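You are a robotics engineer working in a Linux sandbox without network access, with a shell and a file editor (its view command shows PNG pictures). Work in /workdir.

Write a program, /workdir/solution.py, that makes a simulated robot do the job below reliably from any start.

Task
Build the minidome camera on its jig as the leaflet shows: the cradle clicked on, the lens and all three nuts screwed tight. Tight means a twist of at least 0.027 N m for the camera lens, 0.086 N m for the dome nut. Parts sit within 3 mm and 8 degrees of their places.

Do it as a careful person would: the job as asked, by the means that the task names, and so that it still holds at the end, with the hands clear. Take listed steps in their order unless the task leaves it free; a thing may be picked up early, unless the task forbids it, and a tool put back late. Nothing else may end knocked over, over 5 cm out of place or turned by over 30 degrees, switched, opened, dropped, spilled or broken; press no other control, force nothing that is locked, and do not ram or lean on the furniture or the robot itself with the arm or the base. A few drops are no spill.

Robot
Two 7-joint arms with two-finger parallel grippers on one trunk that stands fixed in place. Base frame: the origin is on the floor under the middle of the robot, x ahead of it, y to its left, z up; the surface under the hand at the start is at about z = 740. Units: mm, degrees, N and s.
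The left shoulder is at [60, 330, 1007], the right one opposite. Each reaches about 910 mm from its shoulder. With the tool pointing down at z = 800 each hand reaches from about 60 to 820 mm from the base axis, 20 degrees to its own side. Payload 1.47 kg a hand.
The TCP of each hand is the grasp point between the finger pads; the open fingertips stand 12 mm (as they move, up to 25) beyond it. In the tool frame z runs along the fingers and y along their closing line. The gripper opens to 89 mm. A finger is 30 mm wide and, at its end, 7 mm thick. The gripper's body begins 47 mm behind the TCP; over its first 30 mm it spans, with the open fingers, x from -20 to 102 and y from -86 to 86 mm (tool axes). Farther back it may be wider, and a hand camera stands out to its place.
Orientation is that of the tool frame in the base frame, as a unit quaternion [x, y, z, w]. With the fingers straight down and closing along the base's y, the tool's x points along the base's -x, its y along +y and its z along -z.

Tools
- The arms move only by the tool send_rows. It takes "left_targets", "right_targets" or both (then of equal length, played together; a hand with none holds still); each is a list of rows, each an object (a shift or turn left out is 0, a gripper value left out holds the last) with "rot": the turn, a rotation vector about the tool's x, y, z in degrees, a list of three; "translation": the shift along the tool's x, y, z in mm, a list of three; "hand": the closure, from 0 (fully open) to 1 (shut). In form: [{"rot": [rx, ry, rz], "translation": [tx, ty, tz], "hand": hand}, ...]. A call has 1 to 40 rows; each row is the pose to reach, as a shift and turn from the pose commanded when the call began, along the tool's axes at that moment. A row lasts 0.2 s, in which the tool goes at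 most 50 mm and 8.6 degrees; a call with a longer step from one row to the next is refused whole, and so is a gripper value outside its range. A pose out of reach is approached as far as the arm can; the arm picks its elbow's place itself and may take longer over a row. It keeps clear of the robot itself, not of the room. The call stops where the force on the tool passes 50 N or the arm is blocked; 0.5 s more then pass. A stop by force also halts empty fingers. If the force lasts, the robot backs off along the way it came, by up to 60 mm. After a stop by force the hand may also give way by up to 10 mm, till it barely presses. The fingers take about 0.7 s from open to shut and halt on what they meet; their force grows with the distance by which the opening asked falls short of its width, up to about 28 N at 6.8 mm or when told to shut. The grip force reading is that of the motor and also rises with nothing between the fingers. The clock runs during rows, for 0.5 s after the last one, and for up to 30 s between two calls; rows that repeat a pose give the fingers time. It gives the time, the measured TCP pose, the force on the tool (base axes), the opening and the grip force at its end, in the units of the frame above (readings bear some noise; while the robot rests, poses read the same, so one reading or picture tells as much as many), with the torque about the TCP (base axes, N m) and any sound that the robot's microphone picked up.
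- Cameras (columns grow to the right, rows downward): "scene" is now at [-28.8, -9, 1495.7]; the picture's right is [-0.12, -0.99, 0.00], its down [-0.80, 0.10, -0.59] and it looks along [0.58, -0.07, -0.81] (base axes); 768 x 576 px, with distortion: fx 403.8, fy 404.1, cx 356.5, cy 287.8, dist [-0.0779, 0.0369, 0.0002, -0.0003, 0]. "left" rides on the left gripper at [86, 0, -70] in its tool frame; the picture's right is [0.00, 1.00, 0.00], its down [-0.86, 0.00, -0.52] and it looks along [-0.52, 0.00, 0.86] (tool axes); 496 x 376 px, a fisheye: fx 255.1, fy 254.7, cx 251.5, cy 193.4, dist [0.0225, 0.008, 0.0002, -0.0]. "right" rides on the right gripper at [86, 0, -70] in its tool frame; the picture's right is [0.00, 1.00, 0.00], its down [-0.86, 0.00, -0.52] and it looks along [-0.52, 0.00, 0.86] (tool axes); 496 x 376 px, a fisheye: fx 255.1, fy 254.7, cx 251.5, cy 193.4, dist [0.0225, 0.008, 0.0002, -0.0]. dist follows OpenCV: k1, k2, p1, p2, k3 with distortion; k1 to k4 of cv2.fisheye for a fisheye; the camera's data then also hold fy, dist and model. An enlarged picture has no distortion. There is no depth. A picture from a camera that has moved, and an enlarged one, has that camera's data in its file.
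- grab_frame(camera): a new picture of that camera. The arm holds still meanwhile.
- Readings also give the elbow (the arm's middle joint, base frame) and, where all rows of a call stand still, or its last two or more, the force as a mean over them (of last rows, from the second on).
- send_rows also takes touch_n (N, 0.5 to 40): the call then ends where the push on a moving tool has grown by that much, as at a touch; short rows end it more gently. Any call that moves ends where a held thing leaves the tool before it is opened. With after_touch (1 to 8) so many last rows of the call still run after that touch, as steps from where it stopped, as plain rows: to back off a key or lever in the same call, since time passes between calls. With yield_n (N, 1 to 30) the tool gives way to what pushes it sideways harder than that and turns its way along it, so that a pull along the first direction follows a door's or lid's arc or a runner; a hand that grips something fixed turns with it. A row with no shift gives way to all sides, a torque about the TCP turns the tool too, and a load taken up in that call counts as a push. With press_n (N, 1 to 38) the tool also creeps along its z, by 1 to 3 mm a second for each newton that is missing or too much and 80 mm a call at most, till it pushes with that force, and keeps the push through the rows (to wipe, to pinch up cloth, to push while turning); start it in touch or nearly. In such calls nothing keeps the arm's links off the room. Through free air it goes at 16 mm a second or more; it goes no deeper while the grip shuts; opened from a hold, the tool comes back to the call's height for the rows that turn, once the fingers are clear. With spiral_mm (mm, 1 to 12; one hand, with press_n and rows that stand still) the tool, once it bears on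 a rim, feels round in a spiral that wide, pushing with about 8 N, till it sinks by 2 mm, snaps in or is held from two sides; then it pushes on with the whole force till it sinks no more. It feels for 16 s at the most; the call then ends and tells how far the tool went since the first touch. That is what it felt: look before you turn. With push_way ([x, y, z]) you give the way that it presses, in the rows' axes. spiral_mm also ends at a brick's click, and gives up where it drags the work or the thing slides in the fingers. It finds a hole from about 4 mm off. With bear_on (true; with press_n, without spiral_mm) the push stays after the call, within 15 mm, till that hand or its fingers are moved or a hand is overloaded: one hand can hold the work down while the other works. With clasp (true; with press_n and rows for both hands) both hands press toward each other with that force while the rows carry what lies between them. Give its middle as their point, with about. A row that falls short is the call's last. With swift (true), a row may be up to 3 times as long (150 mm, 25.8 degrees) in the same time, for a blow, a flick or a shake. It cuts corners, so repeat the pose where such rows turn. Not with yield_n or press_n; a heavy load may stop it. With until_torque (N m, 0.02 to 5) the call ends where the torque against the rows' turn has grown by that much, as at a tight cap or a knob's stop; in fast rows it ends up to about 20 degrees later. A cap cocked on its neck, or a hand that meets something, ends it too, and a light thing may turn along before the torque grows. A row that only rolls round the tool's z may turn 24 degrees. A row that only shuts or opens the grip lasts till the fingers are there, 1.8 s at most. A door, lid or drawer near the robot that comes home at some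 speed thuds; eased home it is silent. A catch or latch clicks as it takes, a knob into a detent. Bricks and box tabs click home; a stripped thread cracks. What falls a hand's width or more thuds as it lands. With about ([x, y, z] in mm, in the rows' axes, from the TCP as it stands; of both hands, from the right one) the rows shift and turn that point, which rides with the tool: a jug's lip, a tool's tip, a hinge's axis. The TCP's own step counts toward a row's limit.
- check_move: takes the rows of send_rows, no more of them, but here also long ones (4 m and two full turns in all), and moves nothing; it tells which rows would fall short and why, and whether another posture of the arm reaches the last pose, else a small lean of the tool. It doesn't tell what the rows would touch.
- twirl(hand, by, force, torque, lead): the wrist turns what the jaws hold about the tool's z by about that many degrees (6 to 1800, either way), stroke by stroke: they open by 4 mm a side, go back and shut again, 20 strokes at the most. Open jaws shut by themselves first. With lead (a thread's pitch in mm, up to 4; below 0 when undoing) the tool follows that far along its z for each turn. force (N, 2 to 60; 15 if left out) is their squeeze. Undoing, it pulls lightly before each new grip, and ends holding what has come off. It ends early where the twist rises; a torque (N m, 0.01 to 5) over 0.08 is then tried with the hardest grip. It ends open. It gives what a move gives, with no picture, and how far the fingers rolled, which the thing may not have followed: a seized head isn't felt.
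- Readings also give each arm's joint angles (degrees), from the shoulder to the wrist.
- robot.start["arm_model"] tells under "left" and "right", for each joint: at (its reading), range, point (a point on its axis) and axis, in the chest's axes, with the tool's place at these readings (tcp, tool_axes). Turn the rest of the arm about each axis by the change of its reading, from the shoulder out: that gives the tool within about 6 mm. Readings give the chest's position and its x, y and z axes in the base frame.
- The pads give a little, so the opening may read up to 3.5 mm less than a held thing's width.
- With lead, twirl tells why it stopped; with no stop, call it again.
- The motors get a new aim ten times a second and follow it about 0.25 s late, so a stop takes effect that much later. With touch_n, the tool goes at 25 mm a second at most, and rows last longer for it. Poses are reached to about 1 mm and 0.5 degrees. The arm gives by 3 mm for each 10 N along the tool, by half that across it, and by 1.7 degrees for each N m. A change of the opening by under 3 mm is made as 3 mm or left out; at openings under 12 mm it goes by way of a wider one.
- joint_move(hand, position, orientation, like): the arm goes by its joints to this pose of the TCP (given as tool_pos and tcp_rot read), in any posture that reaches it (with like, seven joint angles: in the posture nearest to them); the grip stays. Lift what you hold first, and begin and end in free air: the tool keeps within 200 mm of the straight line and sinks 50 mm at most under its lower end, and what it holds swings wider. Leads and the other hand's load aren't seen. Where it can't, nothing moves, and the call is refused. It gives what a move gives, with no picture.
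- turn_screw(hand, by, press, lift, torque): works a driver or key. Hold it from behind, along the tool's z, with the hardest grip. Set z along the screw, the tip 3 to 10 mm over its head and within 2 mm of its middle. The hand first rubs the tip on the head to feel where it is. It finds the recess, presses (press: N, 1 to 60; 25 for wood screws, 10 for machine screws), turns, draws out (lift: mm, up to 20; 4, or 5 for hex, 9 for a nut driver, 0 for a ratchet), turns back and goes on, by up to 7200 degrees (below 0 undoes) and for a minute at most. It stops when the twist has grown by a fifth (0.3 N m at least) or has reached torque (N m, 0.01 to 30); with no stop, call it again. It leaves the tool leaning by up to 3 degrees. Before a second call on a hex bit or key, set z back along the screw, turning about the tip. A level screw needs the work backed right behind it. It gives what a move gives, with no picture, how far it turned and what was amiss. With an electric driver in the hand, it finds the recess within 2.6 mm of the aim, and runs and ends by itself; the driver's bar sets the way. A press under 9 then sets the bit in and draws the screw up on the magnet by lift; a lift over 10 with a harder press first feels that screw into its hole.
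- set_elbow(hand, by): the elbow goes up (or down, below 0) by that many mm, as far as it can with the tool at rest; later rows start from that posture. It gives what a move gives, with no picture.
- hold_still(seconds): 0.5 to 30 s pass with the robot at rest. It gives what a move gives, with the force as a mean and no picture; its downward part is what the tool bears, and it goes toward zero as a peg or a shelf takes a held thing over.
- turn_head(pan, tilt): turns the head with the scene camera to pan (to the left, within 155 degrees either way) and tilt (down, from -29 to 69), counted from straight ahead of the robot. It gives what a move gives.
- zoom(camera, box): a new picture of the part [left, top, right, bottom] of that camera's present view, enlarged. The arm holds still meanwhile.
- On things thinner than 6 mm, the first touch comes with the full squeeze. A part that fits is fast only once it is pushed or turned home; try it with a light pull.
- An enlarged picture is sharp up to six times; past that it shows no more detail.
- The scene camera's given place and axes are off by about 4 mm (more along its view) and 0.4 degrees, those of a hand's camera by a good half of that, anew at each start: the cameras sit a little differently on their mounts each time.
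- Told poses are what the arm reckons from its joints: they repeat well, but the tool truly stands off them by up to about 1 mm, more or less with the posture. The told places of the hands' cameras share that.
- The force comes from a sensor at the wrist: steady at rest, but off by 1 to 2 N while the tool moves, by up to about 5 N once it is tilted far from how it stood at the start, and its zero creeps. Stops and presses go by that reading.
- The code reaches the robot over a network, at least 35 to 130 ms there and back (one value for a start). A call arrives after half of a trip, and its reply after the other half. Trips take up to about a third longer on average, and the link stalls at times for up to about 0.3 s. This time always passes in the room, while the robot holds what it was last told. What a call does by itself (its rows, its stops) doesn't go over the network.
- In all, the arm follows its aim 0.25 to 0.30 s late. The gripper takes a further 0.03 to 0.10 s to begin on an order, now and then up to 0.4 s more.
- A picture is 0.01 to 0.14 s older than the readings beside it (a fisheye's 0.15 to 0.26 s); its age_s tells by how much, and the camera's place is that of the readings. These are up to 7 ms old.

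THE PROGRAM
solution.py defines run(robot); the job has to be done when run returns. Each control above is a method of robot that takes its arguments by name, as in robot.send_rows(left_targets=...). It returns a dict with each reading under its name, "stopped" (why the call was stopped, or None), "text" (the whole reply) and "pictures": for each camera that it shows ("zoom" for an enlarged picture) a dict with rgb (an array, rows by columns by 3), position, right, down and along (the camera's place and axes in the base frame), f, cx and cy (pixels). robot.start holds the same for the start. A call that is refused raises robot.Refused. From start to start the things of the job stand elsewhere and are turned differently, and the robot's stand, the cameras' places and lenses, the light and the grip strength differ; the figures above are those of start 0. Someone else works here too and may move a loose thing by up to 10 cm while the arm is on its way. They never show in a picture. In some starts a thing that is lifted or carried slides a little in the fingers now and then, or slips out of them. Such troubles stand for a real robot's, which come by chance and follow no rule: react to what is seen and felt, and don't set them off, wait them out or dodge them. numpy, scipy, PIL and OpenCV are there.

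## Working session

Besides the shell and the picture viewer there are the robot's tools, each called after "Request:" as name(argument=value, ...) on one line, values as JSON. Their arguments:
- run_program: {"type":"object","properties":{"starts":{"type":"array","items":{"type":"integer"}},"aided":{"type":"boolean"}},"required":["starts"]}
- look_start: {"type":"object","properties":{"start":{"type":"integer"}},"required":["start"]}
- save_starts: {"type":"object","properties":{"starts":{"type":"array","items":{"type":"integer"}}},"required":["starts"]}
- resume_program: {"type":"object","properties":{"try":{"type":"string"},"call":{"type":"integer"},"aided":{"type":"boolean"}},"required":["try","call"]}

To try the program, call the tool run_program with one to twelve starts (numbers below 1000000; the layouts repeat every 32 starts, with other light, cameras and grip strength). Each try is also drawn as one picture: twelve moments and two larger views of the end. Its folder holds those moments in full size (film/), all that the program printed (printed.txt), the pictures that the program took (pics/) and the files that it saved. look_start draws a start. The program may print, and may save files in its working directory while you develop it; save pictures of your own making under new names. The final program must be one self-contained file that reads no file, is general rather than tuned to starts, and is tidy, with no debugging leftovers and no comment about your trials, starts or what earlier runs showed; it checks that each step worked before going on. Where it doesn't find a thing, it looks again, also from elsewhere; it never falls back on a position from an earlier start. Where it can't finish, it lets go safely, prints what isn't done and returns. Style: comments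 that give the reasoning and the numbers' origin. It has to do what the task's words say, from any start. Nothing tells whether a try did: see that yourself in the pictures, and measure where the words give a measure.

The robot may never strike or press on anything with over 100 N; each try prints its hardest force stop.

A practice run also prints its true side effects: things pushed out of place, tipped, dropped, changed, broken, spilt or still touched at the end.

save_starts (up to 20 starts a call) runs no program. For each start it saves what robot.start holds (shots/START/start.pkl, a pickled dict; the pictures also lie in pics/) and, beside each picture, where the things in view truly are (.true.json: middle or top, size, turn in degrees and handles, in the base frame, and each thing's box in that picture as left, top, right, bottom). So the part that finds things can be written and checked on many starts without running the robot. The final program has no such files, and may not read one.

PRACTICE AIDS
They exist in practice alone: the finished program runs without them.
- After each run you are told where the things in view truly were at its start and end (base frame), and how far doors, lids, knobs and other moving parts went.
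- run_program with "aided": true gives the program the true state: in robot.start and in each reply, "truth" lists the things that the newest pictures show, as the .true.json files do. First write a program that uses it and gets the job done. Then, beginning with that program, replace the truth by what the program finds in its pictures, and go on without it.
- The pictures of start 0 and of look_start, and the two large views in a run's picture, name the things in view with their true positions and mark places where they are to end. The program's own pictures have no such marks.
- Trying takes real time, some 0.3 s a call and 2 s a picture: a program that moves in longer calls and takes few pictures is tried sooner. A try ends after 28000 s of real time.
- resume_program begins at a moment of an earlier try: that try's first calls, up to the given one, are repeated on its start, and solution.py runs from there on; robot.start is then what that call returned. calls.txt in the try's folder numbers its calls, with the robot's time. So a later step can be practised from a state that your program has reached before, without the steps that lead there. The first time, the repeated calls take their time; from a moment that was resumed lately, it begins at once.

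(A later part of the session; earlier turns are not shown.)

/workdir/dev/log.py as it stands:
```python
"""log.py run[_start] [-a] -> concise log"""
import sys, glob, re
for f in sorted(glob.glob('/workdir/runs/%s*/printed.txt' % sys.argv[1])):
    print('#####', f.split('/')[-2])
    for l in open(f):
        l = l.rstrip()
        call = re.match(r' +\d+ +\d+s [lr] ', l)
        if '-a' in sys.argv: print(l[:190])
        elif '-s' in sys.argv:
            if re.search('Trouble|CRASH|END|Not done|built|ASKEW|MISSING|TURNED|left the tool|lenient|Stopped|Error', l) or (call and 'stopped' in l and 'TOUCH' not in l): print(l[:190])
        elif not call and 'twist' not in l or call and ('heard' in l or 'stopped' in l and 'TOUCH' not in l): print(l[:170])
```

Request:
run_program(starts=[5,12,13,8])

```text
start 5: the program ran to its end; ended at 565 s after 400 calls; force stops 0; side effects: none; picture: runs/029_start5/film.png
truly, at the start (base frame, mm): dome base middle [503.0, 317.0, 756.0], turned -5.0 degrees; blue sealing ring middle [748.0, 101.0, 754.0], turned -90.0 degrees; camera board middle [665.0, -66.0, 758.0], turned -120.0 degrees; sensor block middle [379.0, 78.0, 750.0], turned -92.0 degrees; infrared ring middle [677.0, -370.0, 744.0], turned 120.0 degrees; lens hood middle [456.0, -346.0, 745.0], turned 19.0 degrees; dome cover middle [689.0, -269.0, 768.0], turned -88.0 degrees; sensor cradle middle [622.0, 160.0, 749.0], turned 160.0 degrees; camera lens middle [427.0, -297.0, 749.0], turned -110.0 degrees; dome nut middle [593.0, -443.0, 747.0], turned 131.0 degrees; dome nut middle [769.0, -81.0, 747.0], turned -152.0 degrees; dome nut middle [804.0, -173.0, 747.0], turned -64.0 degrees; yellow network plug middle [661.0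, 376.0, 746.0], turned -90.0 degrees
truly, at the end (base frame, mm): dome base middle [649.0, -89.0, 768.0], turned -90.0 degrees; blue sealing ring middle [647.0, -89.0, 766.0], turned -89.0 degrees; camera board middle [647.0, -89.0, 770.0], turned -92.0 degrees; sensor block middle [647.0, -89.0, 788.0], turned 176.0 degrees; infrared ring middle [648.0, -89.0, 797.0], turned 149.0 degrees; lens hood middle [647.0, -88.0, 807.0], turned 46.0 degrees; dome cover middle [658.0, -89.0, 796.0], turned -90.0 degrees; sensor cradle middle [647.0, -89.0, 776.0], turned 88.0 degrees; camera lens middle [647.0, -89.0, 803.0], turned -99.0 degrees; dome nut middle [593.0, -443.0, 747.0], turned 131.0 degrees; dome nut middle [769.0, -81.0, 747.0], turned -152.0 degrees; dome nut middle [804.0, -173.0, 747.0], turned -64.0 degrees
79   535s r 1 rows hand 0.56  -> [646.6, -88.7, 826.5] F[0.3, -1.3, 0.0] Tz0.000 w39.2/0 
  380   537s r 4 rows  -> [647.0, -89.0, 850.4] F[0.4, -0.8, 0.3] Tz0.000 w39.2/0 
      see 381 hood set ok [646.68 -88.75 801.1 ] moved [0.11 0.51 0.   0.  ] | L 0.89 z+1.1 F 0.88 z+1.1 l0.0 | 0.3s
  382   538s r 1 rows  -> [645.9, -89.4, 864.4] F[0.4, -0.9, -0.4] Tz0.000 w39.2/0 
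== mount cover after call 382 t 538 real 554
   plan right tilt 0 0.1s yaw -178 -> 180 goal [647.69 -89.07 768.  ] [ 5. 34. -0. 85.  0. 61.  4.] 
  383   539s r joint_move  dq 2 -> [678.2, -271.7, 875.3] F[-0.2, -0.9, -0.6] Tz0.010 w39.2/0 
  384   540s r 1 rows hand 0.18  -> [678.1, -271.0, 875.1] F[0.1, -1.1, 0.3] Tz0.000 w73.3/0 
      see 385 cover loose ok [ 678.14 -268.81  740.  ] moved [-0.32  2.11  0.   -0.08] | L 0.86 z+0.6 F 0.85 z+0.4 l0.4 | 0.3s
  386   542s r 4 rows  -> [678.0, -269.0, 825.3] F[0.4, -0.6, -0.1] Tz0.000 w73.3/0 
      see 387 cover loose ok [ 678.04 -268.96  740.  ] moved [-0.1  -0.15  0.   -0.01] | L 0.88 z+0.7 F 0.88 z+0.6 l0.2 | 0.3s
  388   543s r 1 rows  -> [678.3, -269.0, 820.0] F[0.3, -1.0, 0.3] Tz0.010 w73.3/0 
  389   547s r 13 rows {'touch_n': 6} -> [677.8, -269.0, 775.2] F[0.2, -1.4, -0.1] Tz0.000 w73.3/0 
  390   548s r 3 rows hand 1.00  -> [677.7, -269.1, 775.4] F[-0.1, -1.1, -0.1] Tz0.000 w58.9/27 
  391   552s r 13 rows  -> [647.5, -89.2, 832.8] F[0.1, -1.1, -0.9] Tz0.010 w58.9/28 
      see 392 cover held ok [647.65 -89.19 797.4 ] moved [-0.17  0.09  0.    0.08] | L 0.88 z+0.7 F 0.89 z+0.7 l0.2 | 0.3s
      sight 392 base [646.75 -89.   752.  ] moved [-0.94  0.07  0.07] rise 0.12 sup 0.73
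  393   553s r 3 rows  -> [646.6, -89.0, 821.7] F[0.1, -1.3, -0.9] Tz0.000 w58.9/27 
  394   557s r 15 rows {'touch_n': 4.0} -> [646.8, -88.7, 803.0] F[-0.5, -1.3, 2.2] Tz0.020 w58.9/27 
      lowered to -0.4
  395   558s r 1 rows hand 0.18  -> [646.9, -88.9, 801.0] F[0.5, -0.9, -0.2] Tz0.000 w73.3/0 
  396   560s r 6 rows  -> [647.0, -88.9, 858.7] F[0.2, -0.7, -0.3] Tz0.010 w73.3/0 
      see 397 cover set ok [647.15 -88.66 768.  ] moved [ 0.4   0.33  0.   -0.08] | L 0.84 z+0.8 F 0.84 z+0.7 l0.3 | 0.6s
  398   561s r 1 rows  -> [646.3, -89.2, 865.6] F[0.0, -1.1, -0.3] Tz0.000 w73.3/0 
  399   562s r 1 rows hand 0.11  -> [646.4, -89.2, 865.6] F[0.2, -1.1, -0.3] Tz0.000 w79.2/0 
  400   565s r joint_move  dq 1 -> [349.9, -304.9, 1180.0] F[0.5, -1.2, -0.4] Tz0.000 w79.2/0 
Not done: the dome nut, the dome nut, the dome nut, tightening the nuts
END t 565 real 579

start 12: the program ran to its end; ended at 483 s after 326 calls; force stops 0; side effects: none; picture: runs/029_start12/film.png
truly, at the start (base frame, mm): dome base middle [472.0, -34.0, 756.0], turned 30.0 degrees; blue sealing ring middle [748.0, 151.0, 754.0], turned -90.0 degrees; camera board middle [541.0, 216.0, 746.0], turned 100.0 degrees; sensor block middle [899.0, 297.0, 750.0], turned 140.0 degrees; infrared ring middle [368.0, -216.0, 744.0], turned 171.0 degrees; lens hood middle [532.0, -211.0, 745.0], turned 138.0 degrees; dome cover middle [667.0, -222.0, 768.0], turned -150.0 degrees; sensor cradle middle [547.0, 146.0, 749.0], turned 154.0 degrees; camera lens middle [508.0, -264.0, 749.0], turned -40.0 degrees; dome nut middle [607.0, -411.0, 747.0], turned -42.0 degrees; dome nut middle [432.0, -194.0, 747.0], turned -25.0 degrees; dome nut middle [758.0, -348.0, 747.0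], turned -180.0 degrees
truly, at the end (base frame, mm): dome base middle [650.0, -39.0, 768.0], turned -90.0 degrees; blue sealing ring middle [648.0, -40.0, 766.0], turned -90.0 degrees; camera board middle [648.0, -39.0, 770.0], turned -91.0 degrees; sensor block middle [649.0, -38.0, 788.0], turned 89.0 degrees; infrared ring middle [648.0, -38.0, 797.0], turned 179.0 degrees; lens hood middle [649.0, -38.0, 807.0], turned 135.0 degrees; dome cover middle [659.0, -39.0, 796.0], turned -90.0 degrees; sensor cradle middle [648.0, -39.0, 776.0], turned 89.0 degrees; camera lens middle [649.0, -38.0, 803.0], turned -27.0 degrees; dome nut middle [607.0, -411.0, 747.0], turned -42.0 degrees; dome nut middle [432.0, -194.0, 747.0], turned -25.0 degrees; dome nut middle [758.0, -348.0, 747.0], turned -180.0 degrees
o -2.0
  305   451s r 1 rows hand 0.56  -> [648.5, -39.2, 826.5] F[0.2, -0.1, 0.4] Tz0.020 w39.3/0 
  306   453s r 4 rows  -> [648.8, -39.2, 850.9] F[-0.1, -0.6, 0.1] Tz0.010 w39.3/0 
      see 307 hood set ok [649.13 -39.48 801.1 ] moved [0.41 0.06 0.   0.  ] | L 0.71 z+0.7 F 0.71 z+0.7 l0.3 | 0.2s
  308   454s r 1 rows  -> [648.6, -39.8, 864.1] F[0.1, 0.2, -0.2] Tz0.010 w39.3/0 
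== mount cover after call 308 t 454 real 455
   plan right tilt 0 0.1s yaw -165 -> -105 goal [647.95 -39.35 768.  ] [11. 33. -0. 87.  0. 60. -4.] 
  309   456s r joint_move  dq 0 -> [663.0, -212.9, 876.0] F[-0.1, -0.1, 0.0] Tz0.020 w39.3/0 
  310   457s r 1 rows hand 0.18  -> [662.4, -212.4, 875.2] F[0.0, -0.2, 0.0] Tz0.010 w73.2/0 
      see 311 cover loose ok [ 661.48 -213.    740.  ] moved [-1.56 -0.31  0.    0.02] | L 0.80 z+0.6 F 0.80 z+0.6 l0.1 | 0.3s
  312   459s r 4 rows  -> [661.6, -213.3, 824.8] F[0.2, 0.0, 0.1] Tz0.010 w73.2/0 
      see 313 cover loose ok [ 661.52 -213.17  740.  ] moved [ 0.04 -0.17  0.   -0.04] | L 0.87 z+0.7 F 0.87 z+0.7 l0.1 | 0.3s
  314   460s r 1 rows  -> [661.5, -213.3, 819.7] F[0.3, -0.1, 0.2] Tz0.020 w73.2/0 
  315   464s r 13 rows {'touch_n': 6} -> [661.7, -213.3, 775.2] F[0.1, -0.1, 0.0] Tz0.020 w73.2/0 
  316   466s r 3 rows hand 1.00  -> [661.6, -213.2, 775.3] F[-0.4, 0.0, 0.6] Tz0.000 w56.7/27 
  317   469s r 14 rows  -> [648.0, -38.8, 832.9] F[0.2, 0.0, -0.9] Tz0.010 w56.7/26 
      see 318 cover held ok [648.06 -39.07 797.6 ] moved [-0.1  -0.24  0.    0.16] | L 0.87 z+0.6 F 0.86 z+0.6 l0.0 | 0.3s
      sight 318 base [648.36 -39.78 752.  ] moved [ 0.41 -0.43  0.08] rise 0.20 sup 0.62
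  319   471s r 3 rows  -> [648.8, -39.3, 821.8] F[0.1, 0.0, -0.8] Tz0.010 w56.7/27 
  320   475s r 15 rows {'touch_n': 4.0} -> [648.9, -39.4, 803.1] F[-0.1, -0.3, 2.1] Tz0.010 w56.7/26 
      lowered to -0.2
  321   476s r 1 rows hand 0.18  -> [648.9, -39.5, 801.1] F[0.0, -0.1, -0.4] Tz0.010 w72.3/0 
  322   478s r 6 rows  -> [648.5, -39.4, 858.4] F[0.2, -0.1, -0.1] Tz0.010 w72.3/0 
      see 323 cover set ok [649.13 -39.62 768.  ] moved [ 0.77  0.17  0.   -0.27] | L 0.80 z+0.6 F 0.81 z+0.6 l0.1 | 0.7s
  324   479s r 1 rows  -> [648.4, -39.3, 865.3] F[0.2, 0.0, 0.2] Tz0.010 w72.3/0 
  325   480s r 1 rows hand 0.12  -> [648.4, -39.3, 865.3] F[0.1, -0.3, -0.1] Tz0.010 w78.3/0 
  326   483s r joint_move  dq 2 -> [350.2, -305.5, 1180.3] F[0.1, -0.1, 0.1] Tz0.010 w78.3/0 
Not done: the dome nut, the dome nut, the dome nut, tightening the nuts
END t 483 real 482

start 13: the program ran to its end; ended at 905 s after 632 calls; force stops 0; side effects: none; picture: runs/029_start13/film.png
truly, at the start (base frame, mm): dome base middle [445.0, -121.0, 756.0], turned 163.0 degrees; blue sealing ring middle [748.0, 51.0, 754.0], turned -90.0 degrees; camera board middle [640.0, 147.0, 746.0], turned 22.0 degrees; sensor block middle [657.0, 12.0, 750.0], turned 164.0 degrees; infrared ring middle [600.0, -416.0, 744.0], turned 124.0 degrees; lens hood middle [664.0, -342.0, 745.0], turned -33.0 degrees; dome cover middle [481.0, -488.0, 768.0], turned -21.0 degrees; sensor cradle middle [783.0, 253.0, 749.0], turned -76.0 degrees; camera lens middle [775.0, -180.0, 749.0], turned 104.0 degrees; dome nut middle [718.0, -280.0, 747.0], turned -1.0 degrees; dome nut middle [770.0, -546.0, 747.0], turned -106.0 degrees; dome nut middle [586.0, -261.0, 747.0], turned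 88.0 degrees; yellow network plug middle [661.0, 326.0, 746.0], turned -90.0 degrees; drying sachet carton middle [878.0, -514.0, 757.0], turned -152.0 degrees
truly, at the end (base frame, mm): dome base middle [649.0, -139.0, 768.0], turned -90.0 degrees; blue sealing ring middle [648.0, -138.0, 766.0], turned -64.0 degrees; camera board middle [648.0, -139.0, 770.0], turned -92.0 degrees; sensor block middle [648.0, -139.0, 788.0], turned 89.0 degrees; infrared ring middle [649.0, -139.0, 797.0], turned 150.0 degrees; lens hood middle [648.0, -138.0, 807.0], turned -45.0 degrees; dome cover middle [642.0, -129.0, 796.0], turned 30.0 degrees; sensor cradle middle [648.0, -139.0, 776.0], turned 179.0 degrees; camera lens middle [648.0, -139.0, 803.0], turned 75.0 degrees; dome nut middle [718.0, -280.0, 747.0], turned -1.0 degrees; dome nut middle [770.0, -546.0, 747.0], turned -106.0 degrees; dome nut middle [586.0, -261.0, 747.0], turned 88.0 degrees
6  801.1 ] moved [0.56 0.39 0.   0.  ] | L 0.81 z+0.9 F 0.83 z+1.0 l0.6 | 0.3s
  613   874s r 1 rows  -> [648.3, -138.6, 865.3] F[-0.1, -0.2, 0.1] Tz-0.040 w38.7/0 
== mount cover after call 613 t 874 real 857
   plan right tilt 0 0.2s yaw -126 -> -75 goal [ 647.75 -139.46  768.  ] [-22.   3.  -0. 130.  -0.  47. -76.] 
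  614   877s r joint_move  dq 5 -> [473.3, -500.3, 875.2] F[-0.3, 0.0, 0.0] Tz-0.030 w38.7/0 
  615   878s r 1 rows hand 0.18  -> [473.4, -500.1, 875.1] F[-0.2, -0.1, -0.1] Tz-0.040 w73.0/0 
      see 616 cover loose ok [ 477.63 -497.33  740.  ] moved [4.26 2.33 0.   0.27] | L 0.86 z+0.2 F 0.86 z+0.3 l0.3 | 0.4s
  617   880s r 4 rows  -> [477.6, -497.2, 825.0] F[-0.4, -0.1, 0.1] Tz-0.030 w73.0/0 
      see 618 cover loose ok [ 477.53 -497.72  740.  ] moved [-0.1  -0.39  0.    0.01] | L 0.86 z+0.2 F 0.86 z+0.3 l0.4 | 0.4s
  619   881s r 1 rows  -> [477.8, -497.3, 819.8] F[-0.5, 0.0, 0.2] Tz-0.030 w73.0/0 
  620   884s r 13 rows {'touch_n': 6} -> [477.6, -497.4, 775.3] F[-0.5, 0.1, 0.0] Tz-0.030 w73.0/0 
  621   886s r 3 rows hand 1.00  -> [477.4, -497.5, 774.8] F[-0.6, -0.1, 0.1] Tz-0.030 w57.0/28 
  622   891s r 18 rows  -> [647.4, -139.2, 832.4] F[-0.3, -0.3, -0.7] Tz-0.030 w57.0/28 
      see 623 cover held ok [ 647.58 -140.36  797.6 ] moved [ 0.2  -1.04  0.   -0.19] | L 0.86 z+0.2 F 0.86 z+0.4 l0.4 | 0.3s
      sight 623 base [ 646.82 -138.95  752.  ] moved [-0.94  0.52 -0.75] rise 0.19 sup 0.77
  624   892s r 3 rows  -> [646.9, -137.8, 821.2] F[-0.5, 0.1, -0.8] Tz-0.030 w57.0/28 
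  625   896s r 15 rows {'touch_n': 4.0} -> [646.8, -137.1, 802.7] F[-0.7, -0.2, 0.3] Tz-0.040 w57.0/28 stopped in row 15 (right hand): TOUCH
  626   898s r 3 rows {'touch_n': 4.0} -> [646.8, -137.1, 802.7] F[-0.3, -0.2, 0.3] Tz-0.040 w57.0/28 stopped in row 3 (right hand): TOUCH
      lowered to -0.1
  627   899s r 1 rows hand 0.18  -> [646.7, -137.1, 802.6] F[-0.4, -0.1, 0.2] Tz-0.040 w72.3/0 
  628   900s r 6 rows  -> [647.1, -137.1, 859.6] F[-0.5, -0.2, -0.1] Tz-0.040 w72.3/0 
      see 629 cover set ok [ 646.84 -137.63  768.  ] moved [0.02 1.32 0.   0.41] | L 0.84 z+0.3 F 0.84 z+0.4 l0.3 | 0.6s
  630   902s r 1 rows  -> [646.7, -137.4, 864.8] F[-0.5, -0.1, -0.1] Tz-0.040 w72.3/0 
  631   903s r 1 rows hand 0.12  -> [646.6, -137.5, 864.8] F[-0.1, 0.0, 0.0] Tz-0.040 w78.4/0 
  632   905s r joint_move  dq 1 -> [349.7, -304.4, 1180.2] F[-0.4, -0.3, -0.2] Tz-0.040 w78.4/0 
Not done: the dome nut, the dome nut, the dome nut, tightening the nuts
END t 905 real 888

start 8: the program ran to its end; ended at 439 s after 299 calls; force stops 0; side effects: none; picture: runs/029_start8/film.png
truly, at the start (base frame, mm): dome base middle [450.0, 67.0, 756.0], turned -60.0 degrees; blue sealing ring middle [748.0, 51.0, 754.0], turned -90.0 degrees; camera board middle [786.0, -145.0, 746.0], turned -24.0 degrees; sensor block middle [773.0, 174.0, 750.0], turned -13.0 degrees; infrared ring middle [612.0, -433.0, 744.0], turned 110.0 degrees; lens hood middle [671.0, -509.0, 745.0], turned 128.0 degrees; dome cover middle [481.0, -96.0, 768.0], turned -105.0 degrees; sensor cradle middle [595.0, 121.0, 749.0], turned 71.0 degrees; camera lens middle [667.0, 41.0, 749.0], turned -22.0 degrees; dome nut middle [769.0, -257.0, 747.0], turned 96.0 degrees; dome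 nut middle [746.0, -296.0, 747.0], turned -86.0 degrees; dome nut middle [691.0, -351.0, 747.0], turned 100.0 degrees; yellow network plug middle [662.0, 326.0, 746.0], turned -90.0 degrees; green power plug middle [660.0, 391.0, 746.0], turned -90.0 degrees; drying sachet carton middle [878.0, -514.0, 757.0], turned -152.0 degrees; green power lead middle [579.0, 469.0, 743.0]
truly, at the end (base frame, mm): dome base middle [650.0, -139.0, 768.0], turned -90.0 degrees; blue sealing ring middle [648.0, -139.0, 766.0], turned -91.0 degrees; camera board middle [648.0, -139.0, 770.0], turned -92.0 degrees; sensor block middle [648.0, -139.0, 788.0], turned -94.0 degrees; infrared ring middle [649.0, -139.0, 797.0], turned 151.0 degrees; lens hood middle [649.0, -139.0, 807.0], turned 129.0 degrees; dome cover middle [659.0, -139.0, 796.0], turned -91.0 degrees; sensor cradle middle [648.0, -139.0, 776.0], turned -2.0 degrees; camera lens middle [648.0, -139.0, 803.0], turned -41.0 degrees; dome nut middle [769.0, -257.0, 747.0], turned 96.0 degrees; dome nut middle [746.0, -296.0, 747.0], turned -86.0 degrees; dome nut middle [691.0, -351.0, 747.0], turned 100.0 degrees
/0 
      see 279 hood set ok [ 648.36 -139.15  801.1 ] moved [0.29 0.46 0.   0.  ] | L 0.86 z+0.9 F 0.87 z+0.9 l0.2 | 0.2s
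  280   409s r 1 rows  -> [648.2, -139.7, 864.5] F[-0.1, 0.0, -0.1] Tz0.000 w38.4/0 
== mount cover after call 280 t 409 real 401
   plan right tilt 0 0.1s yaw -150 -> -135 goal [ 648.09 -138.99  768.  ] [ 30.   8.  -0. 124.  -0.  49.  -0.] 
  281   411s r joint_move  dq 0 -> [471.3, -93.0, 875.4] F[-0.1, 0.0, 0.1] Tz-0.010 w38.4/0 
  282   412s r 1 rows hand 0.18  -> [471.4, -93.1, 875.2] F[-0.1, -0.1, -0.1] Tz-0.010 w72.5/0 
      see 283 cover loose ok [470.75 -93.76 740.  ] moved [-1.   -0.48  0.    0.11] | L 0.88 z+0.6 F 0.88 z+0.6 l0.2 | 0.3s
  284   414s r 4 rows  -> [470.4, -93.9, 825.5] F[-0.2, 0.0, 0.0] Tz-0.010 w72.5/0 
      see 285 cover loose ok [470.56 -93.82 740.  ] moved [-0.2  -0.06  0.   -0.03] | L 0.91 z+0.6 F 0.90 z+0.5 l0.2 | 0.3s
  286   416s r 1 rows  -> [470.4, -93.8, 820.6] F[-0.3, 0.0, -0.2] Tz-0.010 w72.5/0 
  287   419s r 13 rows {'touch_n': 6} -> [470.7, -93.6, 775.8] F[-0.2, 0.0, -0.1] Tz0.000 w72.5/0 
  288   421s r 3 rows hand 1.00  -> [470.7, -93.5, 776.0] F[-0.5, -0.3, 0.9] Tz-0.030 w56.7/28 
  289   424s r 13 rows  -> [648.6, -139.1, 832.9] F[-0.3, 0.0, -1.1] Tz0.000 w56.7/28 
      see 290 cover held ok [ 648.13 -139.6   796.9 ] moved [-0.29 -0.17  0.    0.16] | L 0.92 z+0.6 F 0.92 z+0.6 l0.1 | 0.3s
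      sight 290 base [ 648.31 -138.85  752.  ] moved [ 0.21  0.14 -0.47] rise -0.13 sup 0.77
  291   426s r 3 rows  -> [648.6, -138.3, 822.1] F[-0.1, -0.2, -1.1] Tz0.000 w56.7/27 
  292   430s r 15 rows {'touch_n': 4.0} -> [648.7, -138.4, 803.9] F[-0.4, -0.2, -0.1] Tz0.010 w56.7/26 stopped in row 15 (right hand): TOUCH
  293   431s r 3 rows {'touch_n': 4.0} -> [648.6, -138.4, 803.9] F[-1.3, -0.5, 1.9] Tz0.020 w56.7/28 
      lowered to -0.1
  294   432s r 1 rows hand 0.18  -> [648.8, -138.3, 801.8] F[-0.1, -0.3, -0.3] Tz0.000 w72.5/0 
  295   434s r 6 rows  -> [648.8, -137.8, 859.2] F[0.0, -0.1, -0.2] Tz-0.010 w72.5/0 
      see 296 cover set ok [ 648.84 -138.82  768.  ] moved [ 0.53  0.02  0.   -0.24] | L 0.90 z+0.4 F 0.90 z+0.3 l0.1 | 0.5s
  297   436s r 1 rows  -> [648.5, -137.8, 864.7] F[-0.1, 0.0, -0.4] Tz-0.010 w72.5/0 
  298   437s r 1 rows hand 0.12  -> [648.7, -137.9, 866.0] F[-0.1, 0.0, -0.5] Tz-0.010 w78.3/0 
  299   439s r joint_move  dq 1 -> [349.5, -305.2, 1180.2] F[0.0, -0.1, -0.3] Tz0.000 w78.3/0 
Not done: the dome nut, the dome nut, the dome nut, tightening the nuts
END t 439 real 429
```

```bash
cd /workdir && python3 dev/log.py 029 -s | cut -c1-200
```

```text
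##### 029_start12
   TURNED 230
Not done: the dome nut, the dome nut, the dome nut, tightening the nuts
END t 483 real 482
##### 029_start13
   43    77s r 19 rows  -> [647.2, -138.5, 801.7] F[-0.1, -0.5, 0.1] Tz-0.010 w0.0/22 stopped in row 16 (right hand): the held thing left the tool; the commanded pose is now the measured one
Trouble: stopped in row 16 (right hand): the held thing left the tool; the commanded pose is now the measured one
      see 59 base loose ok ASKEW 14.9 [ 575.04 -119.9   752.89] moved [11.6   1.41  0.89  3.57] | L 0.51 z-1.7 F 0.53 z-3.2 l2.2 S 0.84 z+1.0 l14.9 | 5.5s
      see 62 base loose ok ASKEW 15.9 [ 576.37 -120.34  753.53] moved [ 1.33 -0.44  0.64  0.05] | L 0.87 z-0.1 F 0.88 z+0.5 l1.1 | 0.8s
      see 64 base loose ok ASKEW 15.9 [ 575.59 -120.29  753.53] moved [-0.78  0.05 -0.   -0.05] | L 0.88 z-0.2 F 0.88 z-0.2 l0.0 | 0.7s
   71   118s r 8 rows  -> [468.0, -121.3, 782.8] F[0.3, -0.4, -0.2] Tz-0.010 w8.3/3 stopped in row 5 (right hand): the held thing left the tool; the commanded pose is now the measured one
Trouble: stopped in row 5 (right hand): the held thing left the tool; the commanded pose is now the measured one
      see 87 base loose ok ASKEW 10.0 [ 551.71 -116.35  748.52] moved [3.15 0.93 8.52 0.16] | L 0.47 z+2.7 F 0.48 z+3.3 l2.0 S 0.91 z+8.7 l10.0 | 6.1s
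      see 92 base loose ok ASKEW 9.5 [ 551.43 -117.18  747.93] moved [-0.28 -0.83 -0.59 -0.21] | L 0.86 z-0.4 F 0.85 z-0.2 l0.6 | 0.8s
      see 94 base loose ok ASKEW 9.5 [ 552.45 -117.28  747.88] moved [ 1.02 -0.1  -0.05  0.06] | L 0.85 z+0.5 F 0.85 z+0.5 l0.0 | 0.9s
      see 134 ring held ok ASKEW 2.6 [ 647.43 -134.27  781.5 ] moved [-1.2   5.17 -0.3  -3.44] | L 0.33 z+0.2 F 0.34 z+1.4 l2.2 S 0.88 z+0.9 l2.8 | 0.6s
      see 222 block loose MISSING [656.46  12.87 740.  ] moved [0. 0. 0. 0.] | L 0.08 z+0.4 F 0.09 z+1.3 l2.6 S 0.10 z+0.8 l2.5 S 0.18 z+30.6 l35.4 S 0.13 z+12.0 l88.8 S 0.24 z+33.0 l168.7 |
Trouble: the sensor block is not where it was
      see 245 block held ok ASKEW 0.2 [ 649.72 -138.59  794.47] moved [ 0.01  0.47 -4.23 -0.19] | L 0.67 z-2.8 F 0.67 z-2.7 l0.2 | 0.2s
      see 261 lens held ok ASKEW 0.7 [ 649.48 -141.71  809.47] moved [ 2.29 -2.2  -2.73 -0.75] | L 0.50 z-1.1 F 0.49 z-1.4 l0.7 | 0.1s
   TURNED 252
      see 376 hood held ok ASKEW 1.2 [ 644.83 -139.17  821.63] moved [-2.51 -0.8  -4.57  4.49] | L 0.54 z-3.1 F 0.51 z-3.8 l1.2 | 0.1s
      see 382 hood set MISSING [ 647.33 -138.63  801.1 ] moved [0. 0. 0. 0.] | L 0.28 z+2.3 F 0.28 z+2.2 l0.9 | 0.3s
Trouble: the lens hood is not where it was put
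      see 398 hood loose MISSING ASKEW 0.0 [ 647.33 -138.63  801.1 ] moved [0. 0. 0. 0.] | L 0.33 z-0.4 F 0.29 z-0.7 l5.1 S 0.29 z-21.2 l4.4 S 0.28 z-13.2 l30.7 S 0.35 z+7.2 l87.4 S 0.39 z-0
Trouble: the lens hood is nowhere to be seen
   stock cover(473,-500) nut(771,-550) nut(718,-282) nut(584,-261) MISSING wall -584
      see 434 hood loose MISSING ASKEW 0.0 [ 647.33 -138.63  801.1 ] moved [0. 0. 0. 0.] | L 0.41 z+9.6 F 0.42 z+17.3 l5.2 S 0.28 z-6.8 l3.9 S 0.32 z-14.1 l28.3 S 0.47 z-2.0 l92.0 S 0.31 z-2
      see 452 hood loose MISSING [784.   327.65 740.  ] moved [0. 0. 0. 0.] | L 0.21 z-0.5 F 0.27 z-0.4 l9.7 S 0.22 z+1.6 l4.4 S 0.25 z+12.0 l31.7 S 0.29 z+16.6 l92.9 S 0.24 z+15.4 l175.3 | 
Trouble: the lens hood is nowhere to be seen
   stock cover(473,-500) nut(771,-550) nut(718,-282) nut(584,-261) MISSING wall -584
      see 475 hood loose ok ASKEW 18.3 [ 648.65 -138.11  807.1 ] moved [1.33 0.52 6.   3.63] | L 0.55 z+5.8 F 0.80 z+6.0 l18.3 | 0.2s
      see 478 hood loose ok ASKEW 20.8 [ 648.29 -137.86  806.77] moved [-0.36  0.25 -0.33  3.35] | L 0.75 z-0.1 F 0.88 z-0.3 l2.8 | 0.3s
      see 480 hood loose ok ASKEW 20.9 [ 647.7  -138.67  807.06] moved [-0.59 -0.81  0.28  0.31] | L 0.91 z+0.3 F 0.90 z+0.3 l0.2 | 0.3s
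      see 502 hood held MISSING [ 647.37 -138.64  826.  ] moved [0. 0. 0. 0.] | L 0.19 z-0.4 F 0.18 z-0.4 l1.2 | 0.1s
Trouble: the lens hood is not in the fingers as it was taken
      see 528 hood held MISSING [ 647.24 -138.43  825.3 ] moved [0. 0. 0. 0.] | L 0.14 z-1.8 F 0.18 z-3.9 l3.5 | 0.1s
Trouble: the lens hood is not in the fingers as it was taken
      see 555 hood held MISSING [ 647.01 -138.67  826.4 ] moved [0. 0. 0. 0.] | L 0.16 z-0.9 F 0.15 z-0.8 l1.0 | 0.1s
Trouble: the lens hood is not in the fingers as it was taken
      see 581 hood held MISSING [ 647.93 -138.68  826.1 ] moved [0. 0. 0. 0.] | L 0.16 z+1.8 F 0.19 z+0.3 l5.2 | 0.1s
Trouble: the lens hood is not in the fingers as it was taken
Not done: the dome nut, the dome nut, the dome nut, tightening the nuts
END t 905 real 888
##### 029_start5
      see 37 board loose ok ASKEW 5.0 [664.43 -65.4  754.04] moved [-1.05  0.59  2.04 -2.26] | L 0.73 z-0.4 F 0.86 z-1.1 l5.0 | 0.3s
      see 40 board loose ok ASKEW 5.3 [663.43 -67.25 749.95] moved [-1.01 -1.84 -4.09  0.35] | L 0.85 z-3.8 F 0.83 z-4.1 l1.1 | 0.3s
      see 42 board loose ok ASKEW 4.4 [664.91 -65.34 753.78] moved [1.49 1.9  3.83 0.29] | L 0.68 z+1.2 F 0.74 z+2.3 l0.9 | 0.3s
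   49    76s r 10 rows  -> [639.0, -62.8, 810.2] F[-0.3, 0.1, 0.2] Tz0.000 w0.0/23 stopped in row 3 (right hand): the held thing left the tool; the commanded pose is now the measured one
Trouble: stopped in row 3 (right hand): the held thing left the tool; the commanded pose is now the measured one
      see 65 board loose ok ASKEW 4.8 [663.75 -66.14 753.97] moved [-1.28  0.3   1.97 -2.19] | L 0.61 z-1.4 F 0.82 z-0.5 l4.8 | 0.3s
      see 68 board loose ok ASKEW 4.8 [663.98 -65.77 753.78] moved [ 0.24  0.37 -0.19  0.26] | L 0.90 z-2.6 F 0.89 z-2.4 l0.6 | 0.3s
      see 70 board loose ok ASKEW 4.9 [663.87 -66.43 753.95] moved [-0.12 -0.66  0.17 -0.15] | L 0.70 z-1.4 F 0.69 z-1.3 l0.5 S 0.70 z-1.3 l0.5 S 0.70 z-1.3 l0.5 S 0.46 z+6.5 l85.5 S 0.67 z-
   77   119s r 13 rows  -> [642.2, -64.1, 810.7] F[-0.2, -0.2, 0.2] Tz0.000 w0.0/22 stopped in row 3 (right hand): the held thing left the tool; the commanded pose is now the measured one
Trouble: stopped in row 3 (right hand): the held thing left the tool; the commanded pose is now the measured one
      see 93 board loose ok ASKEW 5.1 [663.89 -65.88 754.06] moved [-1.15  0.24  2.06 -1.74] | L 0.70 z+0.9 F 0.84 z-0.2 l5.1 | 0.4s
      see 96 board loose ok ASKEW 5.5 [663.83 -65.65 754.06] moved [-0.05  0.23  0.    0.36] | L 0.88 z-3.1 F 0.86 z-3.6 l0.9 | 0.3s
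      see 98 board loose ok ASKEW 4.6 [664.28 -65.6  753.78] moved [ 0.45  0.05 -0.28  0.13] | L 0.68 z-2.8 F 0.78 z-1.6 l0.9 | 0.4s
  105   155s r 13 rows  -> [639.9, -62.8, 810.1] F[-0.4, 0.3, 0.1] Tz0.010 w0.0/23 stopped in row 3 (right hand): the held thing left the tool; the commanded pose is now the measured one
Trouble: stopped in row 3 (right hand): the held thing left the tool; the commanded pose is now the measured one
      see 121 board loose ok ASKEW 4.7 [663.72 -65.76 753.91] moved [-0.84  0.8   1.91 -2.79] | L 0.72 z-0.3 F 0.84 z-0.1 l4.7 | 0.4s
      see 124 board loose ok ASKEW 4.8 [663.68 -65.8  753.77] moved [-0.04 -0.03 -0.14  0.17] | L 0.85 z-2.6 F 0.87 z-2.8 l0.7 | 0.3s
      see 126 board loose ok ASKEW 4.7 [664.39 -65.64 753.82] moved [0.71 0.15 0.05 0.39] | L 0.75 z-1.5 F 0.74 z-1.3 l0.3 | 0.4s
  133   190s r 10 rows  -> [639.1, -62.9, 809.4] F[-0.4, 0.2, 0.1] Tz0.010 w0.0/22 stopped in row 3 (right hand): the held thing left the tool; the commanded pose is now the measured one
Trouble: stopped in row 3 (right hand): the held thing left the tool; the commanded pose is now the measured one
      see 149 board loose ok ASKEW 5.4 [662.13 -68.58 754.1 ] moved [-1.45  0.22  2.1  -3.94] | L 0.61 z-0.7 F 0.83 z+0.4 l5.4 | 0.3s
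      see 152 board loose ok ASKEW 5.4 [661.96 -68.21 754.16] moved [-0.16  0.37  0.05  0.34] | L 0.92 z-1.8 F 0.89 z-1.8 l0.9 | 0.3s
      see 154 board loose ok ASKEW 5.6 [662.44 -68.29 754.13] moved [ 0.48 -0.08 -0.03 -0.31] | L 0.85 z-1.1 F 0.87 z-0.9 l0.7 | 0.3s
   TURNED 229
Not done: the dome nut, the dome nut, the dome nut, tightening the nuts
END t 565 real 579
##### 029_start8
   TURNED 228
Not done: the dome nut, the dome nut, the dome nut, tightening the nuts
END t 439 real 429
```

```bash
cd /workdir && python3 dev/log.py 029_start5 -a | grep -E '^ +(4[3-9]|7[1-7]|99|10[0-5]|12[7-9]|13[0-3]|15[5-9]|16[0-4]) ' | cut -c1-130
```

```text
   43    67s r 1 rows  -> [662.3, -69.2, 796.8] F[0.1, 0.1, -0.2] Tz-0.010 w27.5/0
   44    68s r 4 rows {'touch_n': 6} -> [661.4, -69.6, 787.5] F[0.4, -0.2, 0.4] Tz-0.010 w27.5/0
   45    69s r 1 rows hand 0.82  -> [661.4, -69.6, 787.5] F[0.4, -0.1, 0.3] Tz-0.010 w15.7/0
   46    71s r 4 rows {'touch_n': 3} -> [661.5, -69.5, 783.1] F[0.1, 0.0, 0.3] Tz0.000 w15.7/0
   47    72s r 3 rows hand 1.00  -> [662.0, -69.7, 783.4] F[0.0, 0.3, 0.6] Tz-0.030 w14.0/28
   48    74s r 8 rows  -> [660.4, -71.1, 783.8] F[21.5, 12.7, -3.7] Tz-0.080 w14.0/28
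   49    76s r 10 rows  -> [639.0, -62.8, 810.2] F[-0.3, 0.1, 0.2] Tz0.000 w0.0/23 stopped in row 3 (right hand): the held thing l
   71   110s r 1 rows  -> [661.5, -70.1, 796.7] F[0.0, -0.1, 0.3] Tz0.000 w28.1/0
   72   112s r 4 rows {'touch_n': 6} -> [660.7, -70.5, 787.8] F[-0.2, -0.1, -0.1] Tz0.000 w28.1/0
   73   113s r 1 rows hand 0.82  -> [660.7, -70.5, 787.9] F[0.2, 0.1, -0.2] Tz0.000 w16.0/0
   74   114s r 4 rows {'touch_n': 3} -> [660.9, -70.3, 783.4] F[0.1, -0.4, -0.1] Tz0.000 w16.0/0
   75   116s r 3 rows hand 1.00  -> [661.2, -70.5, 783.6] F[-0.1, -0.5, -0.1] Tz-0.010 w14.0/28
   76   118s r 7 rows  -> [660.2, -71.3, 783.7] F[19.6, 11.2, -4.0] Tz-0.050 w14.0/28
   77   119s r 13 rows  -> [642.2, -64.1, 810.7] F[-0.2, -0.2, 0.2] Tz0.000 w0.0/22 stopped in row 3 (right hand): the held thing 
   99   146s r 1 rows  -> [661.6, -69.4, 796.2] F[-0.1, 0.0, 0.2] Tz0.010 w28.1/0
  100   148s r 4 rows {'touch_n': 6} -> [661.5, -70.1, 787.2] F[-0.1, -0.6, 0.1] Tz0.010 w28.1/0
  101   149s r 1 rows hand 0.82  -> [661.5, -70.1, 787.2] F[0.0, -0.5, 0.0] Tz0.000 w16.0/0
  102   150s r 4 rows {'touch_n': 3} -> [661.5, -70.1, 783.6] F[-0.1, 0.4, 0.2] Tz0.000 w16.0/0
  103   151s r 3 rows hand 1.00  -> [661.4, -70.0, 783.8] F[0.4, 0.0, 0.3] Tz-0.020 w14.0/28
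  104   154s r 8 rows  -> [659.6, -71.6, 784.7] F[22.5, 10.8, -3.6] Tz-0.070 w14.0/28
  105   155s r 13 rows  -> [639.9, -62.8, 810.1] F[-0.4, 0.3, 0.1] Tz0.010 w0.0/23 stopped in row 3 (right hand): the held thing l
  127   181s r 1 rows  -> [661.7, -68.9, 796.7] F[-0.2, 0.4, -0.3] Tz0.000 w28.1/0
  128   182s r 4 rows {'touch_n': 6} -> [662.0, -70.1, 787.1] F[-0.2, 0.2, 0.1] Tz0.000 w28.1/0
  129   183s r 1 rows hand 0.82  -> [661.9, -70.1, 787.1] F[-0.4, -0.1, 0.0] Tz0.000 w16.0/0
  130   185s r 4 rows {'touch_n': 3} -> [662.0, -70.2, 783.5] F[-0.3, -0.1, 0.4] Tz0.000 w16.0/0
  131   186s r 3 rows hand 1.00  -> [661.6, -70.0, 783.7] F[0.9, 2.6, 0.2] Tz0.020 w14.0/27
  132   188s r 8 rows  -> [659.0, -72.8, 785.5] F[18.3, 9.9, 0.2] Tz-0.030 w14.0/29
  133   190s r 10 rows  -> [639.1, -62.9, 809.4] F[-0.4, 0.2, 0.1] Tz0.010 w0.0/22 stopped in row 3 (right hand): the held thing l
  155   218s r 1 rows  -> [660.1, -71.4, 797.2] F[-0.1, -0.1, -0.2] Tz-0.020 w28.1/0
  156   220s r 4 rows {'touch_n': 6} -> [659.7, -72.4, 787.5] F[0.3, -0.1, 0.2] Tz0.000 w28.1/0
  157   221s r 1 rows hand 0.82  -> [659.7, -72.4, 787.6] F[0.2, -0.2, 0.1] Tz0.000 w16.0/0
  158   222s r 4 rows {'touch_n': 3} -> [659.4, -72.6, 784.1] F[0.1, 0.2, 0.2] Tz0.000 w16.0/0
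  159   224s r 3 rows hand 1.00  -> [659.4, -72.8, 784.4] F[0.1, -0.3, 0.6] Tz0.020 w14.0/27
  160   226s r 6 rows  -> [652.5, -76.5, 784.5] F[-0.2, 0.1, -0.3] Tz0.010 w14.0/28
  161   228s r 10 rows  -> [475.4, -107.3, 779.4] F[-0.4, -0.2, 0.4] Tz0.000 w14.0/28
  162   231s r 10 rows {'touch_n': 4.0} -> [475.8, -107.2, 771.5] F[-0.2, -0.4, 0.4] Tz0.000 w14.0/28 stopped in row 9 (right hand
  163   232s r 5 rows {'touch_n': 4.0} -> [475.9, -107.1, 771.5] F[-0.2, -0.3, 0.5] Tz0.000 w14.0/28 stopped in row 3 (right hand)
  164   233s r 1 rows hand 0.68  -> [476.0, -107.1, 772.0] F[-0.1, -0.5, 0.9] Tz-0.010 w28.1/0
```

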